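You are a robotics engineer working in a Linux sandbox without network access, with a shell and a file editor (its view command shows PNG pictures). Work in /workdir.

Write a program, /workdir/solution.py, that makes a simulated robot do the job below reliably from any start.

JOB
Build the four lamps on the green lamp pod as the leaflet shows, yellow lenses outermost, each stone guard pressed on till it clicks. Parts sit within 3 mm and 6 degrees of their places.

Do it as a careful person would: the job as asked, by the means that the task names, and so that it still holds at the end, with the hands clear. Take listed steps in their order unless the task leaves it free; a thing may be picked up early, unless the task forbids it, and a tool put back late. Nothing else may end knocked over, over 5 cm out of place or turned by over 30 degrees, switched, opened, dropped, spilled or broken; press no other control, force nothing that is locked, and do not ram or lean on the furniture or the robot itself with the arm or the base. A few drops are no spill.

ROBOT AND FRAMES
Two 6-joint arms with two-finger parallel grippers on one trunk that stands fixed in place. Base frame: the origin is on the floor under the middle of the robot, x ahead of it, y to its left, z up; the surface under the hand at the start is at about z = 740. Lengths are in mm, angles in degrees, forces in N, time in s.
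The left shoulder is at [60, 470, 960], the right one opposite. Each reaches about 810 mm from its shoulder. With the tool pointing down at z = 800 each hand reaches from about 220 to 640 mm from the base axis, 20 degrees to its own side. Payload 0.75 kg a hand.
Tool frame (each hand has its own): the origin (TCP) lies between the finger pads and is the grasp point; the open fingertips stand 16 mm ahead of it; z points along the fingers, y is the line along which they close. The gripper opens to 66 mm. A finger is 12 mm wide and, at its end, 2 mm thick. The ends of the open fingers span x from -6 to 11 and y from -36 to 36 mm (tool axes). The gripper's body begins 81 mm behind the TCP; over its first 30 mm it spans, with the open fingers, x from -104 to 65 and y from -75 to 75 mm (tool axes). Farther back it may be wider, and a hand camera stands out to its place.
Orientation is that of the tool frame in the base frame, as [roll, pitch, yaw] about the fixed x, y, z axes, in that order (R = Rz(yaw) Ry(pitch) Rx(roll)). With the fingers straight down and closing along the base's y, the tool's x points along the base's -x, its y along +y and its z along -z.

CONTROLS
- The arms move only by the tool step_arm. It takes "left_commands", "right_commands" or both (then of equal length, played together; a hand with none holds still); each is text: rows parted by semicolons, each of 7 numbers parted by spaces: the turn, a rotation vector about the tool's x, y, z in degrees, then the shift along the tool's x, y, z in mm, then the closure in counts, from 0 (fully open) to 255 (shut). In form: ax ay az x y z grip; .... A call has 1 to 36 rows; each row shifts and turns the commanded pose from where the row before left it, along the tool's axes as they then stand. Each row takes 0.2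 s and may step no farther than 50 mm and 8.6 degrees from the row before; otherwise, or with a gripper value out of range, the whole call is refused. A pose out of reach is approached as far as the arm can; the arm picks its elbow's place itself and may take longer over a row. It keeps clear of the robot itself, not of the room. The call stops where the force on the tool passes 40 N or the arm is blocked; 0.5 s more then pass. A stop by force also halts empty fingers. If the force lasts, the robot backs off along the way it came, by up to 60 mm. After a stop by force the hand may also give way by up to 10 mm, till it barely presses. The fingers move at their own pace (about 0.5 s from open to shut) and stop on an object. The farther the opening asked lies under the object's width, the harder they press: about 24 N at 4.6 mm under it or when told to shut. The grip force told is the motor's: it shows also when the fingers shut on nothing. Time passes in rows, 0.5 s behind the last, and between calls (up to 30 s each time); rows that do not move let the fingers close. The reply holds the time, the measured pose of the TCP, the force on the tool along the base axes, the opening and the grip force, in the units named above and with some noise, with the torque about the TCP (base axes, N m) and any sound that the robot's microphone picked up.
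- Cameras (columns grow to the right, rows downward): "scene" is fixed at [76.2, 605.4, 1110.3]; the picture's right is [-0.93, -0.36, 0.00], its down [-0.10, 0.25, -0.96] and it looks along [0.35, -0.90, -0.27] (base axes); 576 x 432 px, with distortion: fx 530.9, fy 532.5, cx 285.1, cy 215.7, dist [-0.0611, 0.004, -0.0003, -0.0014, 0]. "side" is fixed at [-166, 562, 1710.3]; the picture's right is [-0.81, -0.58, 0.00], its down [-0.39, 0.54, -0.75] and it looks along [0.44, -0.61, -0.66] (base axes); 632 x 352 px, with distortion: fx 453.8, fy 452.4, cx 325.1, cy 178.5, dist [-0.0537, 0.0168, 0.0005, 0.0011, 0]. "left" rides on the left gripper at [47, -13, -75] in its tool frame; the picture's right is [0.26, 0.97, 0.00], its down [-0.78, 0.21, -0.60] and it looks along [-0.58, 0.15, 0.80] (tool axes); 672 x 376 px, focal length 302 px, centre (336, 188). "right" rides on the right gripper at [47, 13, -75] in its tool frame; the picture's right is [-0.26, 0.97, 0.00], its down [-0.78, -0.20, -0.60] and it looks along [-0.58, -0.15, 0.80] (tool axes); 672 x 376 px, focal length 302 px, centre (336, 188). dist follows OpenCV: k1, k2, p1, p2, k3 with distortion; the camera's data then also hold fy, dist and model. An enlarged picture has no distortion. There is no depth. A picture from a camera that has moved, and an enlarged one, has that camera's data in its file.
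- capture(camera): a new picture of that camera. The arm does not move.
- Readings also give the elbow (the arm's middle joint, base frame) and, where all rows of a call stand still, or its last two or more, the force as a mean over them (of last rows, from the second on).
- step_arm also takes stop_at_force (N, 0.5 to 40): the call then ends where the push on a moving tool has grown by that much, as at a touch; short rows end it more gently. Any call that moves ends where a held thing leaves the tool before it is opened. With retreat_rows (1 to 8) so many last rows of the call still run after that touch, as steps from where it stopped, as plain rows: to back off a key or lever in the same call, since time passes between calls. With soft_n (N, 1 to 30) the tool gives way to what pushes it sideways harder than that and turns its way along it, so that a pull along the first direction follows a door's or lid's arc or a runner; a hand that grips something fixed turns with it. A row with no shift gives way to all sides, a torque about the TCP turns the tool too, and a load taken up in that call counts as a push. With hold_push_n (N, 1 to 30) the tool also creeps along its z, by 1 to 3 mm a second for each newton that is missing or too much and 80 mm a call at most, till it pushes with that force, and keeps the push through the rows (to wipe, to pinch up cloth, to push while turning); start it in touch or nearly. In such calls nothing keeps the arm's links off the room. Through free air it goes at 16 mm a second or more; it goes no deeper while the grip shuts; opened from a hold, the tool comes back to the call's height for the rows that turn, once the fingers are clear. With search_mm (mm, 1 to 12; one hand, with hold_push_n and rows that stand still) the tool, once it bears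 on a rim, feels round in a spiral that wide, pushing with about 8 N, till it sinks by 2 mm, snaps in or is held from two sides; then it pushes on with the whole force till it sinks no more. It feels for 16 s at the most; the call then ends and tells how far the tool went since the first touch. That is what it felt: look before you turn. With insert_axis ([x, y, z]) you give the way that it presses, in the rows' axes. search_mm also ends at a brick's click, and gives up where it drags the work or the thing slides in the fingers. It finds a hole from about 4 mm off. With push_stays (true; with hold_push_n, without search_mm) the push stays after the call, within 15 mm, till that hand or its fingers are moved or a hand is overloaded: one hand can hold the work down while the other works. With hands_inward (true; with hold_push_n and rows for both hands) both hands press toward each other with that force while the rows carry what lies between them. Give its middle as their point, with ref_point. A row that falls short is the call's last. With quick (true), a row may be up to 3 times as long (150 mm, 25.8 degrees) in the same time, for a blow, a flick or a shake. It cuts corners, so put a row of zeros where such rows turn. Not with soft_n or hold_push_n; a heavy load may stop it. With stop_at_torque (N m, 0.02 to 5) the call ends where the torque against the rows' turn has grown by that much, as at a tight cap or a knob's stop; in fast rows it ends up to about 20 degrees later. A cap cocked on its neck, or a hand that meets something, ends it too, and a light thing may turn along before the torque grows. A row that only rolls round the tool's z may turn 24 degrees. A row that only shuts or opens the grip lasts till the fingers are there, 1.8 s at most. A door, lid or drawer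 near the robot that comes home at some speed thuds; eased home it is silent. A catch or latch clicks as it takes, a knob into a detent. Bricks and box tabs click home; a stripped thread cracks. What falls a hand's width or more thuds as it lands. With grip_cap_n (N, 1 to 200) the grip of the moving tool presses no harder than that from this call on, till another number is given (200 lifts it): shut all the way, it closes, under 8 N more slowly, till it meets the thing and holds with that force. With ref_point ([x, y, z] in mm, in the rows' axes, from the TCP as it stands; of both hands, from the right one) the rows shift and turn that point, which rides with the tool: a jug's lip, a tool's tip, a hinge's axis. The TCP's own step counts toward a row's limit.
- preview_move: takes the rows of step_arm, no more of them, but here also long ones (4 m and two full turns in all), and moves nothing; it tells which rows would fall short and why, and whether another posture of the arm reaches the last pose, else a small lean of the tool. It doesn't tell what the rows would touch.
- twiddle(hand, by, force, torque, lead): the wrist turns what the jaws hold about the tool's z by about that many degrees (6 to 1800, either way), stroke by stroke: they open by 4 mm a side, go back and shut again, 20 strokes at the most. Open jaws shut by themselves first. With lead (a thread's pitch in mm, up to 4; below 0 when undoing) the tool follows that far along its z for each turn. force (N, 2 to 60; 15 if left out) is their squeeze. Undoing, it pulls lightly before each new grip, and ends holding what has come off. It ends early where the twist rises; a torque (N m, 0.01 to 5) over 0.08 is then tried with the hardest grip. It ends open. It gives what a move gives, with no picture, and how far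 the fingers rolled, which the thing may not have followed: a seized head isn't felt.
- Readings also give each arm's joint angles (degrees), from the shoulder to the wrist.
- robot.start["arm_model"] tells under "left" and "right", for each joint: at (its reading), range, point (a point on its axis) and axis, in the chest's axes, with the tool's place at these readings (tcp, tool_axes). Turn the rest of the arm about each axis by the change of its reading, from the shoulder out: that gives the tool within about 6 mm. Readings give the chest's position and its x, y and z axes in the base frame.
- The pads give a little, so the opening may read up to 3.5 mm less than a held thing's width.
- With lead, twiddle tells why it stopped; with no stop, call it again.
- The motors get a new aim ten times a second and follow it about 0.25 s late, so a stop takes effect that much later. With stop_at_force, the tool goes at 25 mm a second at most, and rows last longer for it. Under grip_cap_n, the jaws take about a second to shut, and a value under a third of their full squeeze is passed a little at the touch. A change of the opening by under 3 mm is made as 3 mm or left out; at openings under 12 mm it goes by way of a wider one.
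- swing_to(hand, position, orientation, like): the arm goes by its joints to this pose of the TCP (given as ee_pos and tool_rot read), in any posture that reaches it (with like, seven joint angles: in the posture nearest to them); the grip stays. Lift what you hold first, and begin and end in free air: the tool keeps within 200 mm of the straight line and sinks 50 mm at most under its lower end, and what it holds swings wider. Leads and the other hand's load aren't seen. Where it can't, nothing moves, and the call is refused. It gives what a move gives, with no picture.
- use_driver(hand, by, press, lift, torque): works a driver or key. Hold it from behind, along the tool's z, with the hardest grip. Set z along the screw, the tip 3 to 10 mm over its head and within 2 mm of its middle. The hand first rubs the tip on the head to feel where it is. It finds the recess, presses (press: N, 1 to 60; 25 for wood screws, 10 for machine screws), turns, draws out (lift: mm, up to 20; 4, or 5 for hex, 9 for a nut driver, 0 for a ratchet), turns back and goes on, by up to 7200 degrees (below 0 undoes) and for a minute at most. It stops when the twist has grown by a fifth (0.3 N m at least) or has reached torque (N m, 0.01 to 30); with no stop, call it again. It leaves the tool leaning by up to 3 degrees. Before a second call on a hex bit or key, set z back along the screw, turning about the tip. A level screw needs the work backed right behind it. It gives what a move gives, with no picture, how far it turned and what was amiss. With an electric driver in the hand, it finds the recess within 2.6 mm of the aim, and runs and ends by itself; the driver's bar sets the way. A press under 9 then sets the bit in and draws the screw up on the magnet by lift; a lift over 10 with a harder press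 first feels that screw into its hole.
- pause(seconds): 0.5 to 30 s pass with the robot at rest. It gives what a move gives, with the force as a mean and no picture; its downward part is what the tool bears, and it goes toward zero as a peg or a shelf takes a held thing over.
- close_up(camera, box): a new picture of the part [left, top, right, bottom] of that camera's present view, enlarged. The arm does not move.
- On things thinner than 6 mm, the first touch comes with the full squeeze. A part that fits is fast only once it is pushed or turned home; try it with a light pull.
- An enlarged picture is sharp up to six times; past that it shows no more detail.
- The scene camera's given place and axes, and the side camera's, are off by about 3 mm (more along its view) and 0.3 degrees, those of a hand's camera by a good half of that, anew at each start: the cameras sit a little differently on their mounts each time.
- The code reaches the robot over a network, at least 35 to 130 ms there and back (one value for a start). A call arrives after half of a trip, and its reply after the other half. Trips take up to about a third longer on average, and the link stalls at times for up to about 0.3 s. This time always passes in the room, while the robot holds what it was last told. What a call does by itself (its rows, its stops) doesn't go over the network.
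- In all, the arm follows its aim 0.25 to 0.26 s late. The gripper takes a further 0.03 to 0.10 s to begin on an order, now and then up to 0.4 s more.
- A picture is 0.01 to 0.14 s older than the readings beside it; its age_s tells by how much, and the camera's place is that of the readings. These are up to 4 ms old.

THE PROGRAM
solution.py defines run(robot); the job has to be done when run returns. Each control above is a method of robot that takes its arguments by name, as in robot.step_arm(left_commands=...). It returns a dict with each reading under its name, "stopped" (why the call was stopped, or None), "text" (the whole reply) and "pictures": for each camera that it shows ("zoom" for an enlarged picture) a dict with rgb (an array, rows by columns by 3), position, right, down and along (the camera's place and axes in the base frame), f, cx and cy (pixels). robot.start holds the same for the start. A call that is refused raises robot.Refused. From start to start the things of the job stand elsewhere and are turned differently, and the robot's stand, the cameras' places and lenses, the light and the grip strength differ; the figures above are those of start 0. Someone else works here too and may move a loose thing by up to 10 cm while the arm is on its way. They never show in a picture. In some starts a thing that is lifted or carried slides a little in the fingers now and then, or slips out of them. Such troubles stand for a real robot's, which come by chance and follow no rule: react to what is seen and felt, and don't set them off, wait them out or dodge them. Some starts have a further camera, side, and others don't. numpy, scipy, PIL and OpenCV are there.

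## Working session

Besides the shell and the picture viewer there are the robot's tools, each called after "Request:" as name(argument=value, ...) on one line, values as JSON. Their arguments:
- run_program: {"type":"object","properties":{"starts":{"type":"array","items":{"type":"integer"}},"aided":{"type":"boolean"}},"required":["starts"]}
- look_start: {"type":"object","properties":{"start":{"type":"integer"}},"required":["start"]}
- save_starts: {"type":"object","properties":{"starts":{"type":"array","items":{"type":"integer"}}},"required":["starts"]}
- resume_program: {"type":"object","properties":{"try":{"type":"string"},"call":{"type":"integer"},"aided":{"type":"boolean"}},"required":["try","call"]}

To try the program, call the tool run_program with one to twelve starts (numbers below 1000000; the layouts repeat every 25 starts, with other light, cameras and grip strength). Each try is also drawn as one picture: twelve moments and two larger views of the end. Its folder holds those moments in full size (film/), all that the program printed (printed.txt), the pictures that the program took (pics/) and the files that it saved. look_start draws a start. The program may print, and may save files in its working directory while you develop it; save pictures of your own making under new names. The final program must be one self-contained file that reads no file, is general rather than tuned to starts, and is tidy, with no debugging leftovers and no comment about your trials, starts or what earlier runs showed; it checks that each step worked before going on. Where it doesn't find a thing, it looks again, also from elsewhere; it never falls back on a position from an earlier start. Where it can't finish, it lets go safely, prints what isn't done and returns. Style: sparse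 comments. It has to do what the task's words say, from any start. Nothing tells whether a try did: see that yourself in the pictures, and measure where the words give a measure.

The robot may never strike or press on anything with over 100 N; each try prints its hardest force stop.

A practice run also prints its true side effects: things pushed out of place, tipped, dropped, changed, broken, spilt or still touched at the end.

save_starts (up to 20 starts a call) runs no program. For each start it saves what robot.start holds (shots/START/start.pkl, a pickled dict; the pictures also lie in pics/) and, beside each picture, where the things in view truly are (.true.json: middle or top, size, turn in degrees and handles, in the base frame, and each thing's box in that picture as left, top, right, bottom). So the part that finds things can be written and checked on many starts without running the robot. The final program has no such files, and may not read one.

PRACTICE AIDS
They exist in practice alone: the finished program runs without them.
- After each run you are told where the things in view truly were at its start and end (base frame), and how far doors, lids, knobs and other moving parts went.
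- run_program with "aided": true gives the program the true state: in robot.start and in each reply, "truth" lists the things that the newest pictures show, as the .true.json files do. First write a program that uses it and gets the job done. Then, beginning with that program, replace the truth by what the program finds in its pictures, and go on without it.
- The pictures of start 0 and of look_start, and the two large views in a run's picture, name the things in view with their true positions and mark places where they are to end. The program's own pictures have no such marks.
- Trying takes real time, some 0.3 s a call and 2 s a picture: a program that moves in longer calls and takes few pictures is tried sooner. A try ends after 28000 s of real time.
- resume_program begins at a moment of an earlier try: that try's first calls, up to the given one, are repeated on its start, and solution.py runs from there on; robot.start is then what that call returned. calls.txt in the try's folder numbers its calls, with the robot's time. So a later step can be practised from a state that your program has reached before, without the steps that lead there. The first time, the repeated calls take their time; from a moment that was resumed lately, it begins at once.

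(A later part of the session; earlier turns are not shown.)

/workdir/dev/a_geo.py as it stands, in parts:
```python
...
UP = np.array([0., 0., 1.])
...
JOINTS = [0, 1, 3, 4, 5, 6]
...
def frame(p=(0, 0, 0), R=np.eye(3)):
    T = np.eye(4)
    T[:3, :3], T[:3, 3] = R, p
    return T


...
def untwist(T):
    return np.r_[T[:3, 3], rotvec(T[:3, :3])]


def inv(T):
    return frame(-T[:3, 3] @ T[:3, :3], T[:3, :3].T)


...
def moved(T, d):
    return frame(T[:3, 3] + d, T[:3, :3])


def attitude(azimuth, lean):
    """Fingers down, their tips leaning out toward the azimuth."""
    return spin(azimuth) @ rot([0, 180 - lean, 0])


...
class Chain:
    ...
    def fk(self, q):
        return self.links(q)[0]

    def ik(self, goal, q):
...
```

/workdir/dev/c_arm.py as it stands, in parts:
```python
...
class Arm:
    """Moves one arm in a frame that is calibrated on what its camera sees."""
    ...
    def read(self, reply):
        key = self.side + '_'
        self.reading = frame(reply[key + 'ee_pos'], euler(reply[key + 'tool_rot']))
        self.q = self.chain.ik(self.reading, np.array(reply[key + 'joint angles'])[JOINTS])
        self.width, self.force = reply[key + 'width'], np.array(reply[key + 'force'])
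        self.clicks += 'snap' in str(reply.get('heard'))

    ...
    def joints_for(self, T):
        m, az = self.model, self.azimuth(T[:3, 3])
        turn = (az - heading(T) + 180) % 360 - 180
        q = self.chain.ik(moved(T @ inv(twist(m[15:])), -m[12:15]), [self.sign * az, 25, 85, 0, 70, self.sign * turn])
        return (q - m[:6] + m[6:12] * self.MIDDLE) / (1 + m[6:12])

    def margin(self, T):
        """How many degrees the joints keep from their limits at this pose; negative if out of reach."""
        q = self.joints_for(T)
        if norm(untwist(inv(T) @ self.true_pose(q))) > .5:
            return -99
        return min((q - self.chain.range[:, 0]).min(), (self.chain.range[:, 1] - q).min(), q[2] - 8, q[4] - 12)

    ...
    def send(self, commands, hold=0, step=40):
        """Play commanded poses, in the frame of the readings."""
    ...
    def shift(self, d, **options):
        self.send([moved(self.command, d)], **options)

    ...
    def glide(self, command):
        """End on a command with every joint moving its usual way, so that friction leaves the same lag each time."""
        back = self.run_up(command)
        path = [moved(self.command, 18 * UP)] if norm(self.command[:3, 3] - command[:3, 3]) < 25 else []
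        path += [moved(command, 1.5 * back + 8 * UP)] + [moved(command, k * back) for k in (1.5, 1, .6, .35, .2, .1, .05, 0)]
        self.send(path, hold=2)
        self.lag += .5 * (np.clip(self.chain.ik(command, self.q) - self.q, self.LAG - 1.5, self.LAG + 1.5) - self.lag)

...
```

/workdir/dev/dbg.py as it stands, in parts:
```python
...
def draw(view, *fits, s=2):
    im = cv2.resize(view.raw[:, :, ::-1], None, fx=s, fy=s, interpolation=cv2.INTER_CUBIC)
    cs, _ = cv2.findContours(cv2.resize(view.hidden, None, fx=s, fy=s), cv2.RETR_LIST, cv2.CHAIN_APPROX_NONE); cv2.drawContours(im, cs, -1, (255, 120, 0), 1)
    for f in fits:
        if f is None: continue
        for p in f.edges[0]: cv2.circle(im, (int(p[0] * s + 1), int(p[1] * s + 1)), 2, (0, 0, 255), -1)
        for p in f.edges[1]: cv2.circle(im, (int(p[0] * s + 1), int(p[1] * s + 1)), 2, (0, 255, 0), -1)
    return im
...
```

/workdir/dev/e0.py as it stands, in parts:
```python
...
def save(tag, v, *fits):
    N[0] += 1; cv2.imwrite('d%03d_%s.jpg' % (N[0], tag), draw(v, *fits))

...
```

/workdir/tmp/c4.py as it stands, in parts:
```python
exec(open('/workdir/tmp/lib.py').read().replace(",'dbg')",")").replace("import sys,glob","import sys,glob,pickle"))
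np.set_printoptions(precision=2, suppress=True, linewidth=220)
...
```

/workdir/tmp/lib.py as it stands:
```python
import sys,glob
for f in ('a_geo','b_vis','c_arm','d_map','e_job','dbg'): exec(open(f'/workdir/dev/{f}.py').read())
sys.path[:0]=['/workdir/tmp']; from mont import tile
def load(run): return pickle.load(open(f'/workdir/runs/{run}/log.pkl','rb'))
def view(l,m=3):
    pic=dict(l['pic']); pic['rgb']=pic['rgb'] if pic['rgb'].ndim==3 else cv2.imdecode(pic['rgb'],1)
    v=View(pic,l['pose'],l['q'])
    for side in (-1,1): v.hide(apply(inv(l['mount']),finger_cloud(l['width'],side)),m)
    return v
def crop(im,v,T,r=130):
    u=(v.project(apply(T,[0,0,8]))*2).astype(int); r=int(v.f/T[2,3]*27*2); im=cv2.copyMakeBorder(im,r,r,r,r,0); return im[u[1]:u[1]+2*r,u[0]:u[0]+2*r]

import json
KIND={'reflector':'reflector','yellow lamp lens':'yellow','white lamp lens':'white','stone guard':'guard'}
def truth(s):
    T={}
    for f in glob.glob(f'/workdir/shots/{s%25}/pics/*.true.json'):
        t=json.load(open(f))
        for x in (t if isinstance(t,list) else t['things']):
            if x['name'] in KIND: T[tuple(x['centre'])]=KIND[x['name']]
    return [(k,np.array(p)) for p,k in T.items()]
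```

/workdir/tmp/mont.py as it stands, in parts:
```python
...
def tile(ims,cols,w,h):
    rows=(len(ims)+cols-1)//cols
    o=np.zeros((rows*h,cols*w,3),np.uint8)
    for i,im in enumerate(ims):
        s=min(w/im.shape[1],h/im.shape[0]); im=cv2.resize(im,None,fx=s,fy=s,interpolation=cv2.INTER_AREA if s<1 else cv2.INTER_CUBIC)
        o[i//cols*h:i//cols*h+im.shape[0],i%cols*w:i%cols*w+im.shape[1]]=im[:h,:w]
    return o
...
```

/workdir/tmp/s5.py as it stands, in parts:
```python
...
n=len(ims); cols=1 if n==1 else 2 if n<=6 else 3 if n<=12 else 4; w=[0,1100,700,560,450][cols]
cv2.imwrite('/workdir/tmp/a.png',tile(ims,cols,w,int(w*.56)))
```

```bash
cd /workdir && sed -n 1,260p runs/022_start7/log.txt | cut -c1-170
```

```text
   #0 spot_pod [ 301.6 -194.6 1049.3] tilt 172.5 cov 0.94 1.00
   #2 see_pod [ 576.9 -176.4  765.8] tilt 3.8 cov 1.00 1.00
   #3 see_pod [ 561.6 -155.1  760.9] tilt 0.5 cov 1.00 1.00
   #4 see_pod [ 558.8 -152.1  761. ] tilt 0.1 cov 0.99 0.96
   #5 see_pod [ 558.2 -150.   760. ] tilt 0.3 cov 1.00 0.89
   #6 see_pod [ 558.2 -150.1  759.5] tilt 0.5 cov 1.00 0.83
   #7 see_pod [ 559.8 -149.3  760. ] tilt 0.2 cov 1.00 1.00
   #8 see_pod [ 559.4 -148.5  759.6] tilt 0.6 cov 1.00 1.00
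 calibrated right [ 0.   0.3 -0.1  3.2 -0.7 -0.8] 7 [ 561.  -148.9  760.     0.     0.     0.6]
 survey w(563,-340) g(424,-270) r(369,138) y(593,76) g(525,7) r(458,73) g(470,-201) r(452,-33) g(434,-421) y(384,-172) r(363,21) w(319,-67)
PUT reflector 3 call 29 pod [ 561.  -148.9    0.6] t 38
  pick right reflector [452.5 -33.3 740.7] turn 0 lean 20
   #15 pick reflector [454.4 -33.7 738.6] tilt 0.6 cov 0.90 1.00
   grasped 28.50 [-1.6  0.   0.8  0.1  0.2  0.1] lag [ 0.2  0.2 -0.2  0.  -0.3 -0.1]
  place turn 0 [560.1 -67.9 760. ]
   #16 see_held reflector [554.6 -71.9 809.7] tilt 1.0 cov 0.72 0.73
   held moved [ 0.   0.   0.8  0.1  0.7 -0. ]
   #16 aim_at socket [559.6 -68.4 759.6] tilt 0.2 cov 1.00 1.00
       place [-6.1 -1.3 20.8] [-15.7  -1.1   2.2] 28.50 0
   #17 see_held reflector [556.2 -73.  779.9] tilt 0.5 cov 0.71 0.75
   held moved [ 0.1 -0.  -0.2  0.1  0.  -0. ]
       place [-4.3 -1.3 16.3] [-15.2  -0.2   3. ] 28.50 0
       place [-0.  -1.2 13.4] [-11.3   0.1   2.8] 28.50 0
       place [ 0.   1.2 11.5] [-10.   -0.3   2.8] 28.50 0
       place [1.  1.2 7.6] [-16.   -0.1   5.4] 28.50 0
       seat [2.1 0.9 7.1] [-8.2 -0.   5.2] 28.50 0
       seat [3.8 0.8 3.9] [3.9 0.3 1.4] 28.50 0
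       seat [4.5 0.8 0.4] [ 2.3 -0.2  2.2] 28.50 0
       seat [4.5 0.8 0.3] [-10.2   0.2   4.7] 28.50 0
   #18 inspect reflector [560.7 -65.2 761. ] tilt 2.7 cov 0.69 1.00
PUT reflector 2 call 52 pod [ 561.6 -146.2    0.6] t 70
  pick right reflector [363.6  21.4 740.7] turn 0 lean 12
   #19 pick reflector [365.4  22.4 738.3] tilt 0.9 cov 0.85 1.00
   grasped 29.10 [-2.6  0.  -0.4  0.3  0.6  0.1] lag [ 0.3  0.1  0.1  0.  -0.7  0.2]
  place turn 0 [ 561.3 -119.2  760. ]
   #20 see_held reflector [ 561.5 -119.5  809.5] tilt 1.1 cov 0.62 0.79
   held moved [0.4 0.  0.5 0.3 0.2 0. ]
   #20 aim_at socket [ 562.3 -118.3  760.1] tilt 0.0 cov 1.00 0.81
       place [-7.3 -1.7 18.5] [-15.7  -0.7   2. ] 29.10 0
   #21 see_held reflector [ 558.  -123.3  778.2] tilt 1.1 cov 0.70 0.81
   held moved [ 0.3  0.  -0.3  0.1 -1.2  0. ]
       place [-2.  -0.2 16. ] [-16.5  -0.    1.9] 29.10 0
       place [-2.4 -0.3 13.7] [-13.6  -0.6   1.8] 29.10 0
       place [-0.3  0.2 10.5] [-16.2  -1.2   1.5] 29.10 0
       place [0.3 0.3 6.3] [-15.5   0.2   2.7] 29.10 0
       seat [3.8 0.7 6.1] [ 1.8 -0.3  2. ] 29.10 0
       seat [4.9 0.7 4.5] [-6.  -0.3  2.2] 29.10 0
       seat [7.5 0.8 4.9] [ 0.6 -1.1  2.9] 29.10 0
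       seat [8.9 0.9 3.5] [-7.8  0.2  2.7] 29.10 0
       seat [10.2  1.1  1. ] [ 0.9 -0.5  3.1] 29.10 0
       seat [10.4  0.9 -0.2] [-3.3 -0.4  4.3] 29.10 0
   #22 inspect reflector [ 569.2 -111.7  761. ] tilt 2.7 cov 0.69 1.00
PUT reflector 1 call 77 pod [ 569.5 -138.7    0.6] t 106
  pick right reflector [458.7  73.4 740.6] turn 0 lean 28
   #23 pick reflector [466.5  91.6 747.1] tilt 0.0 cov 0.09 1.00
UPSET the reflector is not where it was call 79
   #24 see_pod [ 569.2 -137.7  760.5] tilt 0.5 cov 0.71 0.74
 survey g(470,-201) y(592,75) g(525,6) r(369,136) r(385,42) w(562,-342) w(319,-67) y(383,-172) g(423,-272) g(433,-421)
PUT reflector 1 call 85 pod [ 569.2 -137.7   -2.5] t 125
  pick right reflector [385.8  42.1 740.6] turn 0 lean 12
   #26 pick reflector [386.9  42.8 737.8] tilt 0.8 cov 0.90 1.00
   grasped 28.80 [-4.3  0.  -0.9  0.2  1.4  0.4] lag [ 0.4  0.1 -0.1 -0.2 -0.4  0.2]
  place turn 0 [ 568.  -164.7  760. ]
   #27 see_held reflector [ 564.8 -166.2  804.2] tilt 0.6 cov 0.63 0.78
   held moved [-0.1 -0.1  0.4  0.  -0.8 -0. ]
   #27 aim_at socket [ 568.5 -164.7  760.2] tilt 0.0 cov 1.00 0.67
       place [-6.9 -1.4 20.3] [-13.3  -0.8   1.3] 28.80 0
   #28 see_held reflector [ 563.8 -169.2  780.4] tilt 0.6 cov 0.68 0.82
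   held moved [ 0.1  0.  -0.1  0.1 -0.1 -0. ]
       place [-3.8 -0.6 14.6] [-13.6  -1.3   1.7] 28.80 0
       place [-1.2 -0.2 13. ] [-14.3  -1.6   2.4] 28.80 0
       place [-0.6  0.8 10.7] [-12.3  -0.7   2.8] 28.80 0
       place [0.6 0.8 7.4] [-13.7  -1.    2.8] 28.80 0
       seat [1.5 0.9 7.3] [-12.6   0.1   4.3] 28.80 0
       seat [3.6 1.3 7.2] [-6.2  1.4  3.6] 28.80 0
       seat [4.8 1.3 7.3] [-14.4  -0.9   4.3] 28.80 0
       seat [6.8 1.6 7.3] [-13.6  -0.1   6.2] 28.80 0
       seat [9.8 1.9 7.6] [-2.7 -0.4  4.1] 28.80 0
       seat [11.   2.3  7.1] [-10.1   0.2   4.3] 28.80 0
   #29 inspect reflector [ 575.1 -158.2  760.4] tilt 2.2 cov 0.68 1.00
PUT reflector 0 call 109 pod [ 576.3 -131.2   -2.5] t 157
  pick right reflector [369.  136.7 740.9] turn 0 lean 28
   #30 pick reflector [369.1 137.7 737.6] tilt 0.7 cov 0.74 1.00
   grasped 28.50 [-1.   0.  -0.9  0.7  0.3  0.2] lag [ 0.3 -0.1  0.1 -0.1 -0.5  0.4]
  place turn 0 [ 572.8 -212.1  760. ]
   #31 see_held reflector [ 558.7 -219.   795.9] tilt 1.8 cov 0.68 0.75
   held moved [-1.1  0.   0.1  0.   0.8 -0. ]
   #31 aim_at socket [ 575.3 -211.7  760.2] tilt 0.0 cov 1.00 0.62
       place [-9.1  0.4 20. ] [-9.1 -0.3  2.9] 28.50 0
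   #32 see_held reflector [ 567.5 -215.3  780.1] tilt 0.6 cov 0.70 0.77
   held moved [ 0.1  0.  -0.1  0.1  0.   0. ]
       place [-3.2  0.4 17.2] [-9.8  1.   2. ] 28.50 0
       place [-2.3  0.5 11.9] [-9.7 -0.3  3.5] 28.50 0
       place [-0.3  0.8 10.7] [-9.7  0.2  2.1] 28.50 0
       place [1.9 0.8 8.3] [-9.8  1.1  3.1] 28.50 0
       seat [3.8 0.5 8.4] [-8.7 -0.3  5.4] 28.50 0
       seat [5.9 0.4 8.5] [-10.3  -0.2   7.1] 28.50 0
       seat [7.7 0.7 8.8] [-6.7  0.1  5.2] 28.50 0
       seat [9.2 0.8 8.5] [-10.6   0.4   6.5] 28.50 0
       seat [11.   0.9  8.4] [-7.6 -1.   5.9] 28.50 0
       seat [13.1  1.   8.4] [-6.8  0.8  5.1] 28.50 0
   #33 inspect reflector [ 585.1 -206.5  760. ] tilt 1.3 cov 0.65 0.58
   #34 see_pod [ 580.  -124.7  760.1] tilt 0.7 cov 0.50 0.96
PUT yellow 3 call 135 pod [ 580.  -124.7    2.6] t 201
  pick right yellow [ 383.9 -172.6  738.2] turn 0 lean 16
   #35 pick yellow [ 385.3 -173.1  740.4] tilt 0.3 cov 0.99 1.00
   grasped 33.60 [-3.2  0.  -1.9  0.3  0.8  0.1] lag [ 0.1  0.2 -0.4 -0.2 -0.1 -0. ]
  place turn 0 [576.3 -43.8 760. ]
   #36 see_held yellow [567.5 -51.3 805.7] tilt 11.7 cov 0.93 0.84
   held moved [-0.   0.  -0.4 -0.1  0.1 -0. ]
   #36 aim_at reflector [574.8 -45.  759.9] tilt 0.1 cov 0.65 0.71
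       place [-10.6  -3.6  24.8] [-14.8  -0.8   2.7] 33.60 0
   #37 see_held yellow [569.  -54.1 784.5] tilt 11.5 cov 0.91 0.84
   held moved [-0.1  0.   0.1  0.2  0.3  0. ]
       place [-7.5 -0.9 20.3] [-12.3  -1.    1.3] 33.60 0
       place [-4.   0.3 15.3] [-15.4  -0.5   1.9] 33.60 0
       place [ 1.3  0.2 10.9] [-16.5  -1.    2.2] 33.60 0
       seat [ 0.8 -0.2  8.3] [-12.1   0.5   5.2] 33.60 0
       seat [ 0.6 -0.1  7.9] [-11.7  -0.5   5.7] 33.60 0
   #38 inspect yellow [575.1 -43.8 765.1] tilt 0.3 cov 0.99 1.00
PUT white 2 call 154 pod [ 578.8 -124.7    2.6] t 231
  pick right white [ 562.4 -342.2  739.1] turn 0 lean 8
   #39 pick white [ 564.8 -340.7  741.5] tilt 0.2 cov 0.97 1.00
   grasped 34.20 [-0.7  0.   0.3 -0.7 -0.2  0. ] lag [ 0.1  0.2 -0.7 -1.   0.2  0.6]
  place turn 0 [577.6 -97.7 760. ]
   #40 see_held white [ 577.7 -103.1  813.6] tilt 11.4 cov 0.83 0.80
   held moved [ 0.3  0.  -0.2  0.1  0.6  0. ]
   #40 aim_at reflector [579.3 -97.2 759.8] tilt 0.0 cov 0.75 0.77
       place [-10.7  -5.9  27.6] [-15.3  -0.2   1.8] 34.20 0
   #41 see_held white [ 574.4 -107.8  787.1] tilt 12.3 cov 0.89 0.80
   held moved [ 0.  -0.  -0.1  0.1 -0.3  0. ]
       place [-6.6 -0.7 20.8] [-14.9  -0.6   0.7] 34.20 0
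       place [-3.7  0.4 16.4] [-14.4  -1.2   1.3] 34.20 0
       place [-0.1  0.6 11.1] [-14.7  -0.4   1.6] 34.20 0
       seat [1.  0.2 8.7] [-16.   -0.6   3.8] 34.20 0
       seat [ 1.6 -0.1  8.3] [-13.   -0.9   6.9] 34.20 0
       seat [ 1.4 -0.1  8.3] [-12.3   0.1   7.1] 34.20 0
   #42 inspect white [580.7 -95.9 765.7] tilt 0.4 cov 0.98 1.00
PUT white 1 call 175 pod [ 581.9 -122.9    2.6] t 262
  pick right white [319.3 -67.8 737.5] turn 0 lean 4
   #43 pick white [319.9 -69.3 739.9] tilt 0.3 cov 0.99 1.00
   grasped 33.90 [-1.3  0.  -0.4  0.7  0.5  0.2] lag [ 0.3  0.3 -0.3 -0.2  0.   0.1]
  place turn 0 [ 583.2 -149.8  760. ]
   #44 see_held white [ 579.9 -149.7  808.9] tilt 10.9 cov 0.84 0.78
   held moved [-0.2  0.1 -0.   0.1  0.7  0. ]
   #44 aim_at reflector [ 583.4 -149.2  760.1] tilt 0.1 cov 0.56 0.68
       place [-12.1  -1.4  23.8] [-13.6  -0.8   0.7] 33.90 0
   #45 see_held white [ 574.2 -156.3  783.6] tilt 11.7 cov 0.87 0.80
   held moved [ 0.   0.  -0.1  0.2 -0.1  0. ]
       place [-7.1 -0.3 20.3] [-13.3  -0.5   1.9] 33.90 0
       place [-3.5 -0.3 16.9] [-14.3  -1.    2. ] 33.90 0
       place [ 0.   0.  11.3] [-13.6  -0.6   2.3] 33.90 0
       seat [1.3 0.2 9. ] [-11.3  -0.6   3.3] 33.90 0
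       seat [2.3 0.2 8.8] [-12.6  -0.9   8.8] 33.90 0
   #46 inspect white [ 585.3 -147.7  766.4] tilt 0.5 cov 0.99 1.00
PUT yellow 0 call 195 pod [ 584.1 -120.7    2.6] t 293
   #47 spot_pod [ 300.4  130.7 1056.9] tilt 172.6 cov 1.00 1.00
   #49 see_pod [ 597.8 -115.4  758.2] tilt 0.2 cov 0.80 1.00
   #50 see_pod [ 588.8 -120.3  764.4] tilt 0.4 cov 0.78 1.00
   #51 see_pod [ 583.2 -121.   760.5] tilt 0.5 cov 0.79 1.00
   #52 see_pod [ 586.  -122.1  761.4] tilt 0.6 cov 0.79 0.92
   #53 see_pod [ 587.2 -124.7  760.7] tilt 0.4 cov 0.79 0.92
   #54 see_pod [ 584.7 -121.6  759.9] tilt 0.1 cov 0.79 1.00
 calibrated left [-0.1 -0.5  1.2  0.1 -0.8 -3. ] 6 [ 584.1 -120.7  760.     0.     0.     2.6]
  pick left yellow [592.7  75.1 738.8] turn 0 lean 20
   #55 pick yellow [596.4  75.7 741.3] tilt 0.3 cov 0.99 1.00
   !! call 213 ['grasp'] {'left hand out of reach, approached as far as the arm can': 'row 6 (row 6: joint 2 at its end (1 is at the shoulder); short by 4.0 mm and 0.0 de
   !! call 215 ['grasp'] {'left hand out of reach, approached as far as the arm can': 'row 8 (row 8: joint 2 at its end (1 is at the shoulder); short by 4.0 mm and 0.0 de
   !! call 217 ['grasp'] {'left hand out of reach, approached as far as the arm can': 'row 1 (row 1: joint 2 at its end (1 is at the shoulder); short by 5.0 mm and 0.0 de
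   !! call 218 ['grasp'] {'left hand out of reach, approached as far as the arm can': 'row 3 (row 3: joint 2 at its end (1 is at the shoulder); short by 6.0 mm and 0.0 de
   grasped 33.90 [3.  0.  0.8 0.6 1.  0.3] lag [-0.7  0.5 -0.4 -0.4  0.  -0.6]
  set_down [420.  -28.9 740. ] turn 0
   #56 see_held yellow [413.9 -24.2 786.3] tilt 1.6 cov 0.86 0.83
   held moved [ 1.7  0.1 -0.2 -0.2 -0.3 -0. ]
  pick right yellow [420.8 -30.3 740. ] turn 0 lean 4
   #57 pick yellow [418.1 -31.8 739.4] tilt 0.1 cov 0.95 1.00
   grasped 33.90 [-2.   0.  -1.7  0.2  0.1 -0.2] lag [ 0.3  0.   0.2 -0.1 -0.4  0.2]
  place turn 0 [ 587.8 -201.6  760. ]
   #58 see_held yellow [ 579.6 -202.7  791.7] tilt 10.2 cov 0.99 0.80
   held moved [ 0.2  0.1 -0.2  0.1  0.2 -0. ]
   #58 aim_at reflector [ 588.6 -201.7  760. ] tilt 0.0 cov 0.67 0.18
UPSET lamp 1 is not where it was call 239
  set_down [ 540.  -268.9  740. ] turn 0
   #59 see_held yellow [ 541.6 -261.9  765.7] tilt 0.9 cov 1.00 0.82
   held moved [ 0.  -0.  -0.1  0.1  0.3 -0. ]
   #60 see_pod [ 584.  -120.4  758.9] tilt 1.0 cov 0.79 0.94
 survey g(525,6) y(540,-268) g(471,-200) g(434,-419) g(423,-270)
PUT yellow 0 call 251 pod [ 584.  -120.4    3.1] t 372
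  pick right yellow [ 540.7 -268.2  738.7] turn 0 lean 4
   #62 pick yellow [ 540.7 -268.8  741.2] tilt 0.2 cov 0.98 1.00
   grasped 33.90 [-2.6  0.   0.3  0.   0.6  0.1] lag [ 0.1  0.1 -0.1 -0.7 -0.1  0.4]
  place turn 0 [ 588.4 -201.2  760. ]
   #63 see_held yellow [ 590.6 -204.4  811.4] tilt 12.2 cov 0.90 0.79
   held moved [ 2.6  0.  -0.5 -0.1 -0.4 -0. ]
   #63 aim_at reflector [ 588.7 -201.8  759.9] tilt 0.3 cov 0.53 0.79
       place [-12.   -3.5  25.9] [-12.6  -0.3   1.9] 33.90 0
   #64 see_held yellow [ 580.1 -210.   785.8] tilt 11.7 cov 0.94 0.80
   held moved [-0.   0.   0.1  0.   0.  -0. ]
       place [-6.7 -0.5 20.2] [-10.7  -0.1   2.4] 33.90 0
       place [-3.1  0.2 16.1] [-12.8  -1.    0.8] 33.90 0
       place [ 0.5  0.6 10.8] [-13.8  -1.4   3.6] 33.90 0
       seat [0.8 0.2 8.8] [-5.9 -1.7  7.3] 33.90 0
       seat [1.1 0.2 8.7] [-1.1 -0.4  7.7] 33.90 0
   #65 inspect yellow [ 589.9 -200.9  766.7] tilt 0.2 cov 1.00 1.00
   #66 see_pod [ 584.6 -120.1  758.6] tilt 0.8 cov 0.96 0.94
PUT guard 3 call 272 pod [ 584.6 -120.1    3.7] t 401
  pick right guard [ 471.6 -200.3  739. ] turn 0 lean 20
   #67 pick guard [ 471.7 -201.5  739.8] tilt 0.7 cov 0.91 1.00
   grasped 40.20 [-1.4  0.  -0.2  0.1  0.2  0.2] lag [ 0.2  0.2 -0.2 -1.  -0.3  0.7]
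  place turn 0 [579.4 -39.2 760. ]
   #68 see_held guard [575.3 -49.5 801.4] tilt 6.5 cov 0.93 0.87
   held moved [-0.3 -0.   0.3 -0.   0.6  0. ]
   #68 aim_at yellow [577.9 -40.5 766.2] tilt 0.2 cov 0.96 0.63
       place [-8.7 -5.  26.8] [-16.2  -1.2   2.1] 40.20 0
   #69 see_held guard [574.8 -49.6 786.5] tilt 7.0 cov 0.89 0.87
   held moved [-0.1 -0.   0.  -0.   0.  -0. ]
       place [-8.7 -1.6 20.9] [-15.5  -0.8   2.6] 40.20 0
       place [-3.1  1.  17.8] [-16.9  -0.4   1.8] 40.20 0
       place [ 1.7  1.2 13.1] [-16.8  -0.9   2.1] 40.20 0
       seat [1.2 1.  9.9] [-15.8   0.4   2.2] 40.20 0
       seat [1.9 1.1 7.1] [-15.1   0.3   3.3] 40.20 0
       seat [2.9 0.9 4.3] [-18.6  -0.2   3.3] 40.20 0
       seat [3.  0.1 1.9] [-2.9 -0.4  5.9] 40.20 0
       seat [ 3.1 -0.   1.8] [-14.1   0.1   6.9] 40.20 0
   #70 inspect guard [580.  -37.9 759.9] tilt 0.5 cov 0.81 0.86
       press [ 3.3 -0.7 26.5] [-15.5  -1.    2.8] 34.20 0
       press [ 3.3  0.3 21.8] [-10.3  -1.    7.9] 34.20 0
       press [ 2.8  0.5 21.6] [-7.9  0.  13.5] 34.20 0
   !! call 298 ['press'] {'heard': 'snap'}
       press [ 2.3  0.3 20.6] [-2.6 -0.  16.3] 34.20 1
       press [ 2.7  1.2 21.4] [-6.1 -0.6  3.2] 34.20 1
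       press [ 1.   1.7 61.9] [-0.5 -0.1 -5.3] 34.20 1
PUT guard 2 call 300 pod [ 585.1 -118.8    3.7] t 464
  pick right guard [ 423.9 -270.1  739.6] turn 0 lean 12
   #71 pick guard [ 425.1 -271.1  740.5] tilt 0.5 cov 0.87 1.00
   grasped 40.20 [-4.2  0.  -1.5  0.1  1.   0.1] lag [ 0.1  0.1  0.1 -0.7 -0.4  0.5]
  place turn 0 [583.4 -91.8 760. ]
   #72 see_held guard [582.8 -97.7 800.9] tilt 6.6 cov 0.84 0.88
   held moved [ 1.4 -0.1  0.3  0.1  0.2  0. ]
   #72 aim_at white [582.5 -91.3 766.5] tilt 0.1 cov 0.98 0.62
       place [-10.6  -4.7  25.4] [-15.5  -0.4   1.5] 40.20 1
   #73 see_held guard [ 576.8 -101.3  785.1] tilt 6.7 cov 0.74 0.88
   held moved [-0.1 -0.   0.1 -0.1  0.  -0. ]
       place [-7.  -1.6 21.9] [-15.6  -0.7   1.3] 40.20 1
       place [-2.4  0.8 17.8] [-16.4  -0.6   1.3] 40.20 1
       place [ 0.5  0.7 13.3] [-17.7  -1.1   2.1] 40.20 1
       seat [ 0.8  0.4 11.5] [-17.8   0.5   2.2] 40.20 1
       seat [2.  0.5 9.4] [-14.8   0.2   1.2] 40.20 1
       seat [1.9 0.6 7.4] [-17.2   1.5   2. ] 40.20 1
       seat [2.  0.3 6.1] [-14.4  -0.1   3.3] 40.20 1
       seat [2.  0.5 4.1] [-15.    0.5   2.5] 40.20 1
       seat [3.  0.3 2.2] [ 1.1 -0.8  5. ] 40.20 1
   #74 inspect guard [584.  -89.1 760.2] tilt 0.5 cov 0.66 0.88
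       press [ 3.   0.1 27.1] [-15.4  -1.3   1.3] 34.20 1
       press [ 2.8  0.9 22. ] [-10.7  -0.8   6.1] 34.20 1
       press [ 2.5  0.7 21.7] [-7.5 -0.8 11.7] 34.20 1
   !! call 328 ['press'] {'heard': 'snap'}
       press [ 2.2  0.6 20.6] [ 7.3 -1.1 14.5] 34.20 2
       press [ 2.5  0.9 20.8] [-9.2 -0.8  2.9] 34.20 2
       press [ 2.7  1.2 62.5] [-0.3  0.7 -4.4] 34.20 2
```

```bash
cd /workdir && grep -h "inspect" runs/022_start{0,1,3,11,18}/log.txt | head -40; cat > tmp/s6.py <<'EOF'
# crops of fits: python tmp/s6.py tag name RUN...
exec(open('/workdir/tmp/lib.py').read())
import types
tag,name=sys.argv[1:3]; ims=[]
for r in sys.argv[3:]:
    for n,l in enumerate(load(r)):
        for f in l.get('fits',[]):
            if f['by']==tag and (name=='all' or name in f['name']):
                v=view(l); T=inv(v.pose)@f['world']
                for im in (draw(v), draw(v,types.SimpleNamespace(**f))):
                    c=cv2.resize(crop(im,v,T),(300,300)); cv2.putText(c,'%s #%d %.2f'%(r[9:],n,f['cover']),(5,20),0,.7,(255,255,255),2); ims.append(c)
ims=ims[:36]
cv2.imwrite('/workdir/tmp/a.png',tile(ims,6,270,270))
EOF
python tmp/s6.py inspect reflector 022_start0 022_start1 022_start3 022_start11 022_start18
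```

```text
   #16 inspect reflector [506.6 -70.7 758.5] tilt 10.0 cov 0.44 1.00
   #16 inspect reflector [468.  -79.8 759. ] tilt 9.1 cov 0.38 1.00
   #18 inspect reflector [559.  -71.5 761.3] tilt 3.1 cov 0.67 1.00
   #22 inspect reflector [ 565.5 -121.   758.2] tilt 15.0 cov 0.44 1.00
   #18 inspect reflector [559.7 -80.7 759. ] tilt 1.0 cov 0.86 1.00
   #22 inspect reflector [ 560.8 -133.1  760.9] tilt 1.4 cov 0.75 1.00
   #26 inspect reflector [ 563.9 -185.1  757.5] tilt 15.4 cov 0.48 1.00
   #27 inspect reflector [ 565.2 -184.1  758.5] tilt 12.2 cov 0.58 1.00
   #43 inspect reflector [ 563.2 -183.3  763.4] tilt 25.6 cov 0.36 1.00
   #16 inspect reflector [ 459.8 -115.   760.9] tilt 3.2 cov 0.71 1.00
   #20 inspect reflector [ 464.5 -165.4  758.7] tilt 14.9 cov 0.50 1.00
   #21 inspect reflector [ 463.2 -165.9  759.3] tilt 10.5 cov 0.44 1.00
   #32 inspect reflector [ 461.6 -166.3  761. ] tilt 4.6 cov 0.94 0.27
   #36 inspect reflector [ 465.3 -216.7  762.1] tilt 14.0 cov 0.45 1.00Traceback (most recent call last):
  File "/workdir/tmp/s6.py", line 11, in <module>
    c=cv2.resize(crop(im,v,T),(300,300)); cv2.putText(c,'%s #%d %.2f'%(r[9:],n,f['cover']),(5,20),0,.7,(255,255,255),2); ims.append(c)
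cv2.error: OpenCV(4.12.0) /io/opencv/modules/imgproc/src/resize.cpp:4208: error: (-215:Assertion failed) !ssize.empty() in function 'resize'
```

View /workdir/tmp/a.png

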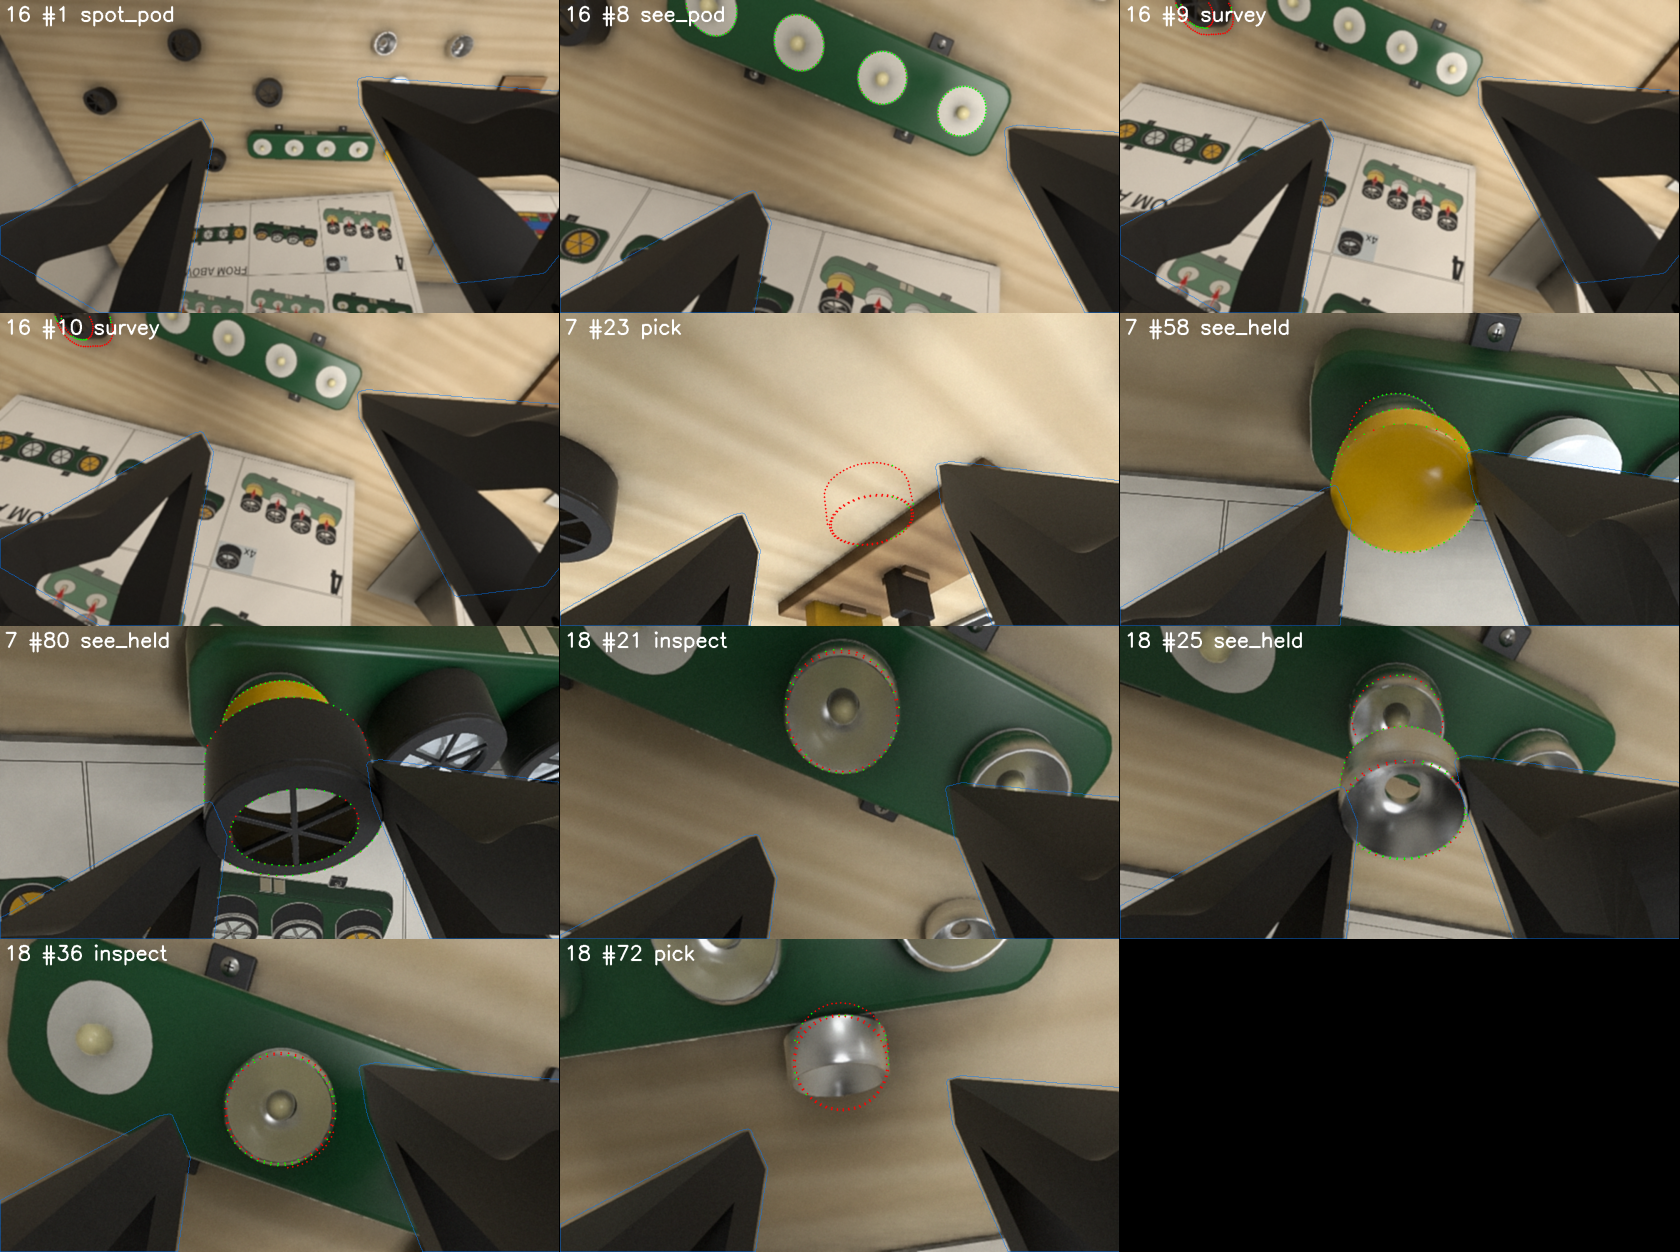

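```bash
cd /workdir && python - <<'EOF'
import re
s=open('tmp/lib.py').read()
s=s.replace("im=cv2.copyMakeBorder(im,r,r,r,r,0); return im[u[1]:u[1]+2*r,u[0]:u[0]+2*r]","return cv2.getRectSubPix(im,(2*r,2*r),(float(u[0]),float(u[1])))")
open('tmp/lib.py','w').write(s)
EOF
python tmp/s6.py inspect reflector 022_start0 022_start1 022_start3 022_start11 022_start18 022_start7
```

```text
(no output)
```

View /workdir/tmp/a.png

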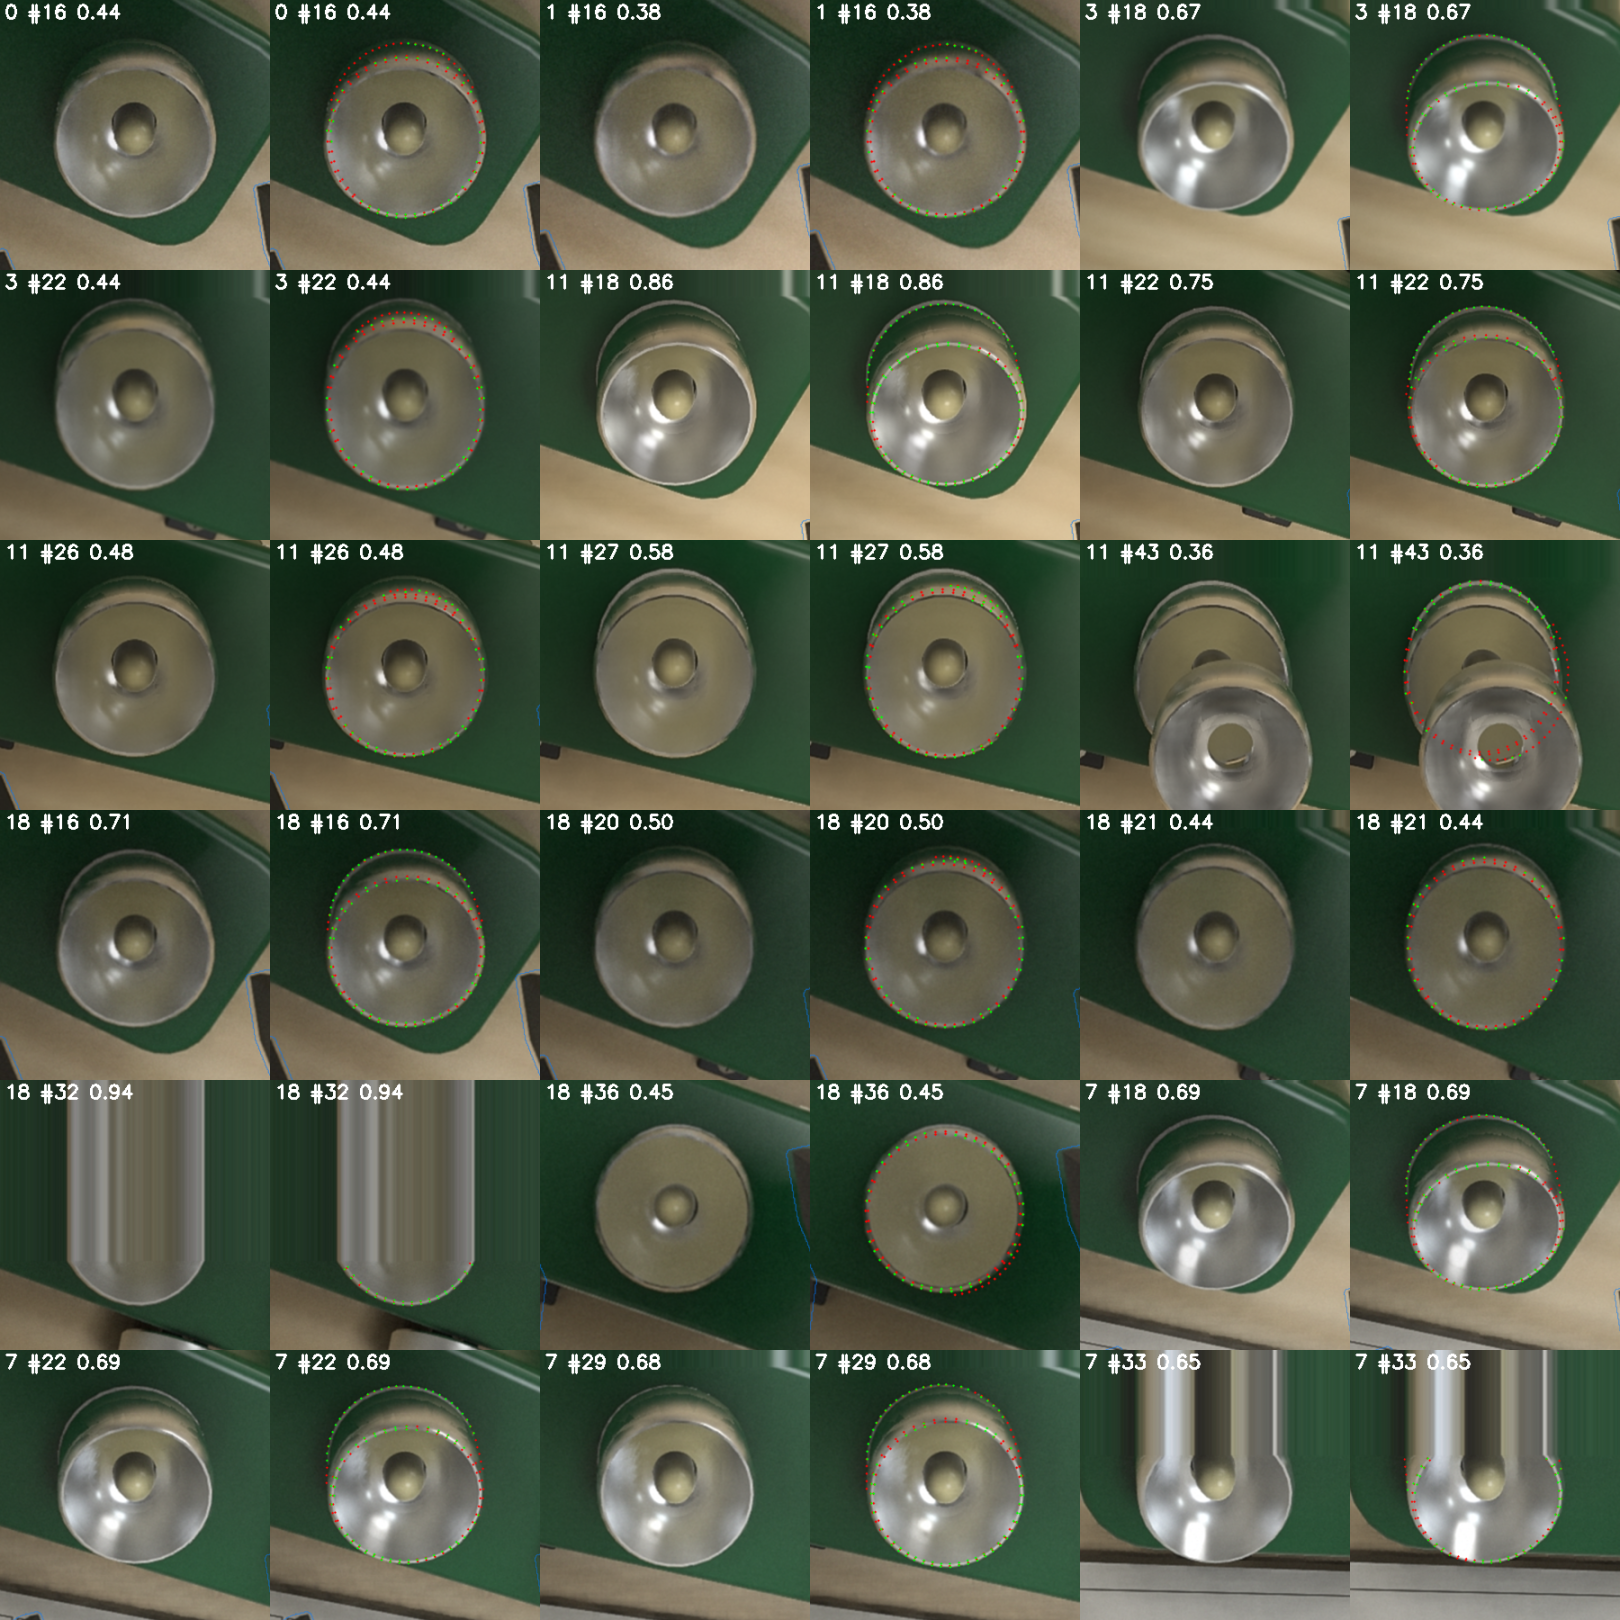

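```bash
cd /workdir && cat > dev/x1.py <<'EOF'

def run(robot):
    np.set_printoptions(precision=1, suppress=True, linewidth=200)
    A = Arm(robot, 'right'); out = []
    def P(*a): out.append(' '.join(str(x) for x in a))
    raw = {}
    rd = A.read
    def read(r): raw['r'] = r; rd(r)
    A.read = read
    def show(tag):
        r = raw['r']; P(tag, 'cmd-q', A.chain.ik(A.command, A.q) - A.q, 'q', A.q, 'rep-q', np.array(r['right_joint angles'])[JOINTS] - A.q, [(k, v) for k, v in r.items() if 'reach' in k])
    P(A.chain.range.T)
    def goto(T):
        q0, q1 = A.q, A.joints_for(T); n = 12
        A.send([A.chain.fk(q0 + (q1 - q0) * (i + 1) / n) for i in range(n)], hold=3)
    ref = frame([450, -400, 950], attitude(10, 10))
    goto(ref); A.glide(ref); show('ref'); p0 = A.reading.copy()
    far = frame([650, -400, 900], attitude(5, 10)); goto(far); show('far')
    A.shift([100, 0, 0], step=25, hold=2); show('short'); P(raw['r']['text'][:600]); P(A.reading[:3, 3], A.command[:3, 3])
    A.shift([-100, 0, 0], step=25, hold=2); show('back'); P(A.reading[:3, 3], A.command[:3, 3])
    goto(ref); A.glide(ref); show('ref2'); P('diff', untwist(inv(p0) @ A.reading), A.reading[:3, 3] - p0[:3, 3])
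    T = moved(A.reading, 10 * UP)
    r = robot.swing_to(hand='right', position=T[:3, 3].round(2).tolist(), orientation=Rotation.from_matrix(T[:3, :3]).as_euler('xyz', degrees=True).round(3).tolist())
    P(r['text'][:500]); A.read(r); A.command = T; show('swung')
    A.glide(ref); show('ref3'); P('diff', untwist(inv(p0) @ A.reading), A.reading[:3, 3] - p0[:3, 3])
    rng = np.random.default_rng(0); data = []
    for i in range(40):
        while True:
            r_, az = rng.uniform(280, 700), rng.uniform(-10, 60)
            T = frame([60 + r_ * np.cos(np.radians(az)), -470 + r_ * np.sin(np.radians(az)), rng.uniform(900, 980)], attitude(az + rng.uniform(-25, 25), rng.uniform(-10, 35)))
            if A.margin(T) > 5 and A.joints_for(T)[4] * np.cos(np.radians(A.joints_for(T)[3])) > 15 and T[0, 3] < 560: break
        q0 = A.q; goto(T); data.append((q0, A.chain.ik(A.command, A.q), A.q, np.array(raw['r']['right_joint angles'])[JOINTS]))
    np.save('d.npy', np.array(data))
    open('log.txt', 'w').write('\n'.join(out) + '\n')
EOF
cat dev/a_geo.py dev/b_vis.py dev/c_arm.py dev/x1.py > solution.py
```

```text
(no output)
```

Request:
run_program(starts=[12,7])

```text
start 12: the program ran to its end; ended at 171 s after 49 calls; force stops 0; side effects: none; picture: runs/023_start12/film.png
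truly, at the start (base frame, mm): reflector middle [434.0, 77.0, 746.0], turned -42.0 degrees; yellow lamp lens middle [650.0, -336.0, 746.0], turned -93.0 degrees; reflector middle [468.0, -116.0, 746.0], turned 29.0 degrees; white lamp lens middle [577.0, -239.0, 746.0], turned -38.0 degrees; reflector middle [473.0, -249.0, 746.0], turned 37.0 degrees; white lamp lens middle [467.0, -59.0, 746.0], turned -4.0 degrees; reflector middle [520.0, -178.0, 746.0], turned 51.0 degrees; yellow lamp lens middle [604.0, 41.0, 746.0], turned 4.0 degrees; stone guard middle [583.0, -87.0, 750.0], turned 153.0 degrees; stone guard middle [397.0, -221.0, 750.0], turned -100.0 degrees; stone guard middle [469.0, -365.0, 750.0], turned -58.0 degrees; stone guard middle [561.0, -351.0, 750.0], turned 143.0 degrees; lamp pod middle [665.0, -160.0, 755.0], turned -90.0 degrees; red terminal middle [567.0, 145.0, 767.0], turned -90.0 degrees
truly, at the end (base frame, mm): reflector middle [434.0, 77.0, 746.0], turned -42.0 degrees; yellow lamp lens middle [650.0, -336.0, 746.0], turned -93.0 degrees; reflector middle [468.0, -116.0, 746.0], turned 29.0 degrees; white lamp lens middle [577.0, -239.0, 746.0], turned -38.0 degrees; reflector middle [473.0, -249.0, 746.0], turned 37.0 degrees; white lamp lens middle [467.0, -59.0, 746.0], turned -4.0 degrees; reflector middle [520.0, -178.0, 746.0], turned 51.0 degrees; yellow lamp lens middle [604.0, 41.0, 746.0], turned 4.0 degrees; stone guard middle [583.0, -87.0, 750.0], turned 153.0 degrees; stone guard middle [397.0, -221.0, 750.0], turned -100.0 degrees; stone guard middle [469.0, -365.0, 750.0], turned -58.0 degrees; stone guard middle [561.0, -351.0, 750.0], turned 143.0 degrees; lamp pod middle [665.0, -160.0, 755.0], turned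 -90.0 degrees; red terminal middle [567.0, 145.0, 767.0], turned -90.0 degrees

start 7: the program ran to its end; ended at 175 s after 49 calls; force stops 0; side effects: none; picture: runs/023_start7/film.png
truly, at the start (base frame, mm): reflector middle [467.0, 64.0, 746.0], turned 76.0 degrees; yellow lamp lens middle [601.0, 65.0, 746.0], turned 61.0 degrees; reflector middle [371.0, 15.0, 746.0], turned -152.0 degrees; white lamp lens middle [325.0, -76.0, 746.0], turned 23.0 degrees; reflector middle [377.0, 131.0, 746.0], turned 20.0 degrees; white lamp lens middle [565.0, -352.0, 746.0], turned 148.0 degrees; reflector middle [460.0, -42.0, 746.0], turned -148.0 degrees; yellow lamp lens middle [388.0, -181.0, 746.0], turned -126.0 degrees; stone guard middle [435.0, -429.0, 750.0], turned 49.0 degrees; stone guard middle [474.0, -211.0, 750.0], turned 161.0 degrees; stone guard middle [531.0, -3.0, 750.0], turned -162.0 degrees; stone guard middle [426.0, -280.0, 750.0], turned 83.0 degrees; red terminal middle [467.0, 145.0, 767.0], turned -90.0 degrees; black terminal middle [513.0, 145.0, 767.0], turned -90.0 degrees; green cell middle [455.0, 227.0, 759.0], turned -90.0 degrees; terminal board middle [512.0, 145.0, 746.0], turned -90.0 degrees
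truly, at the end (base frame, mm): reflector middle [467.0, 64.0, 746.0], turned 76.0 degrees; yellow lamp lens middle [601.0, 65.0, 746.0], turned 61.0 degrees; reflector middle [371.0, 15.0, 746.0], turned -152.0 degrees; white lamp lens middle [325.0, -76.0, 746.0], turned 23.0 degrees; reflector middle [377.0, 131.0, 746.0], turned 20.0 degrees; white lamp lens middle [565.0, -352.0, 746.0], turned 148.0 degrees; reflector middle [460.0, -42.0, 746.0], turned -148.0 degrees; yellow lamp lens middle [388.0, -181.0, 746.0], turned -126.0 degrees; stone guard middle [435.0, -429.0, 750.0], turned 49.0 degrees; stone guard middle [474.0, -211.0, 750.0], turned 161.0 degrees; stone guard middle [531.0, -3.0, 750.0], turned -162.0 degrees; stone guard middle [426.0, -280.0, 750.0], turned 83.0 degrees; lamp pod middle [565.0, -160.0, 755.0], turned -90.0 degrees; red terminal middle [467.0, 145.0, 767.0], turned -90.0 degrees; black terminal middle [513.0, 145.0, 767.0], turned -90.0 degrees; green cell middle [455.0, 227.0, 759.0], turned -90.0 degrees
```

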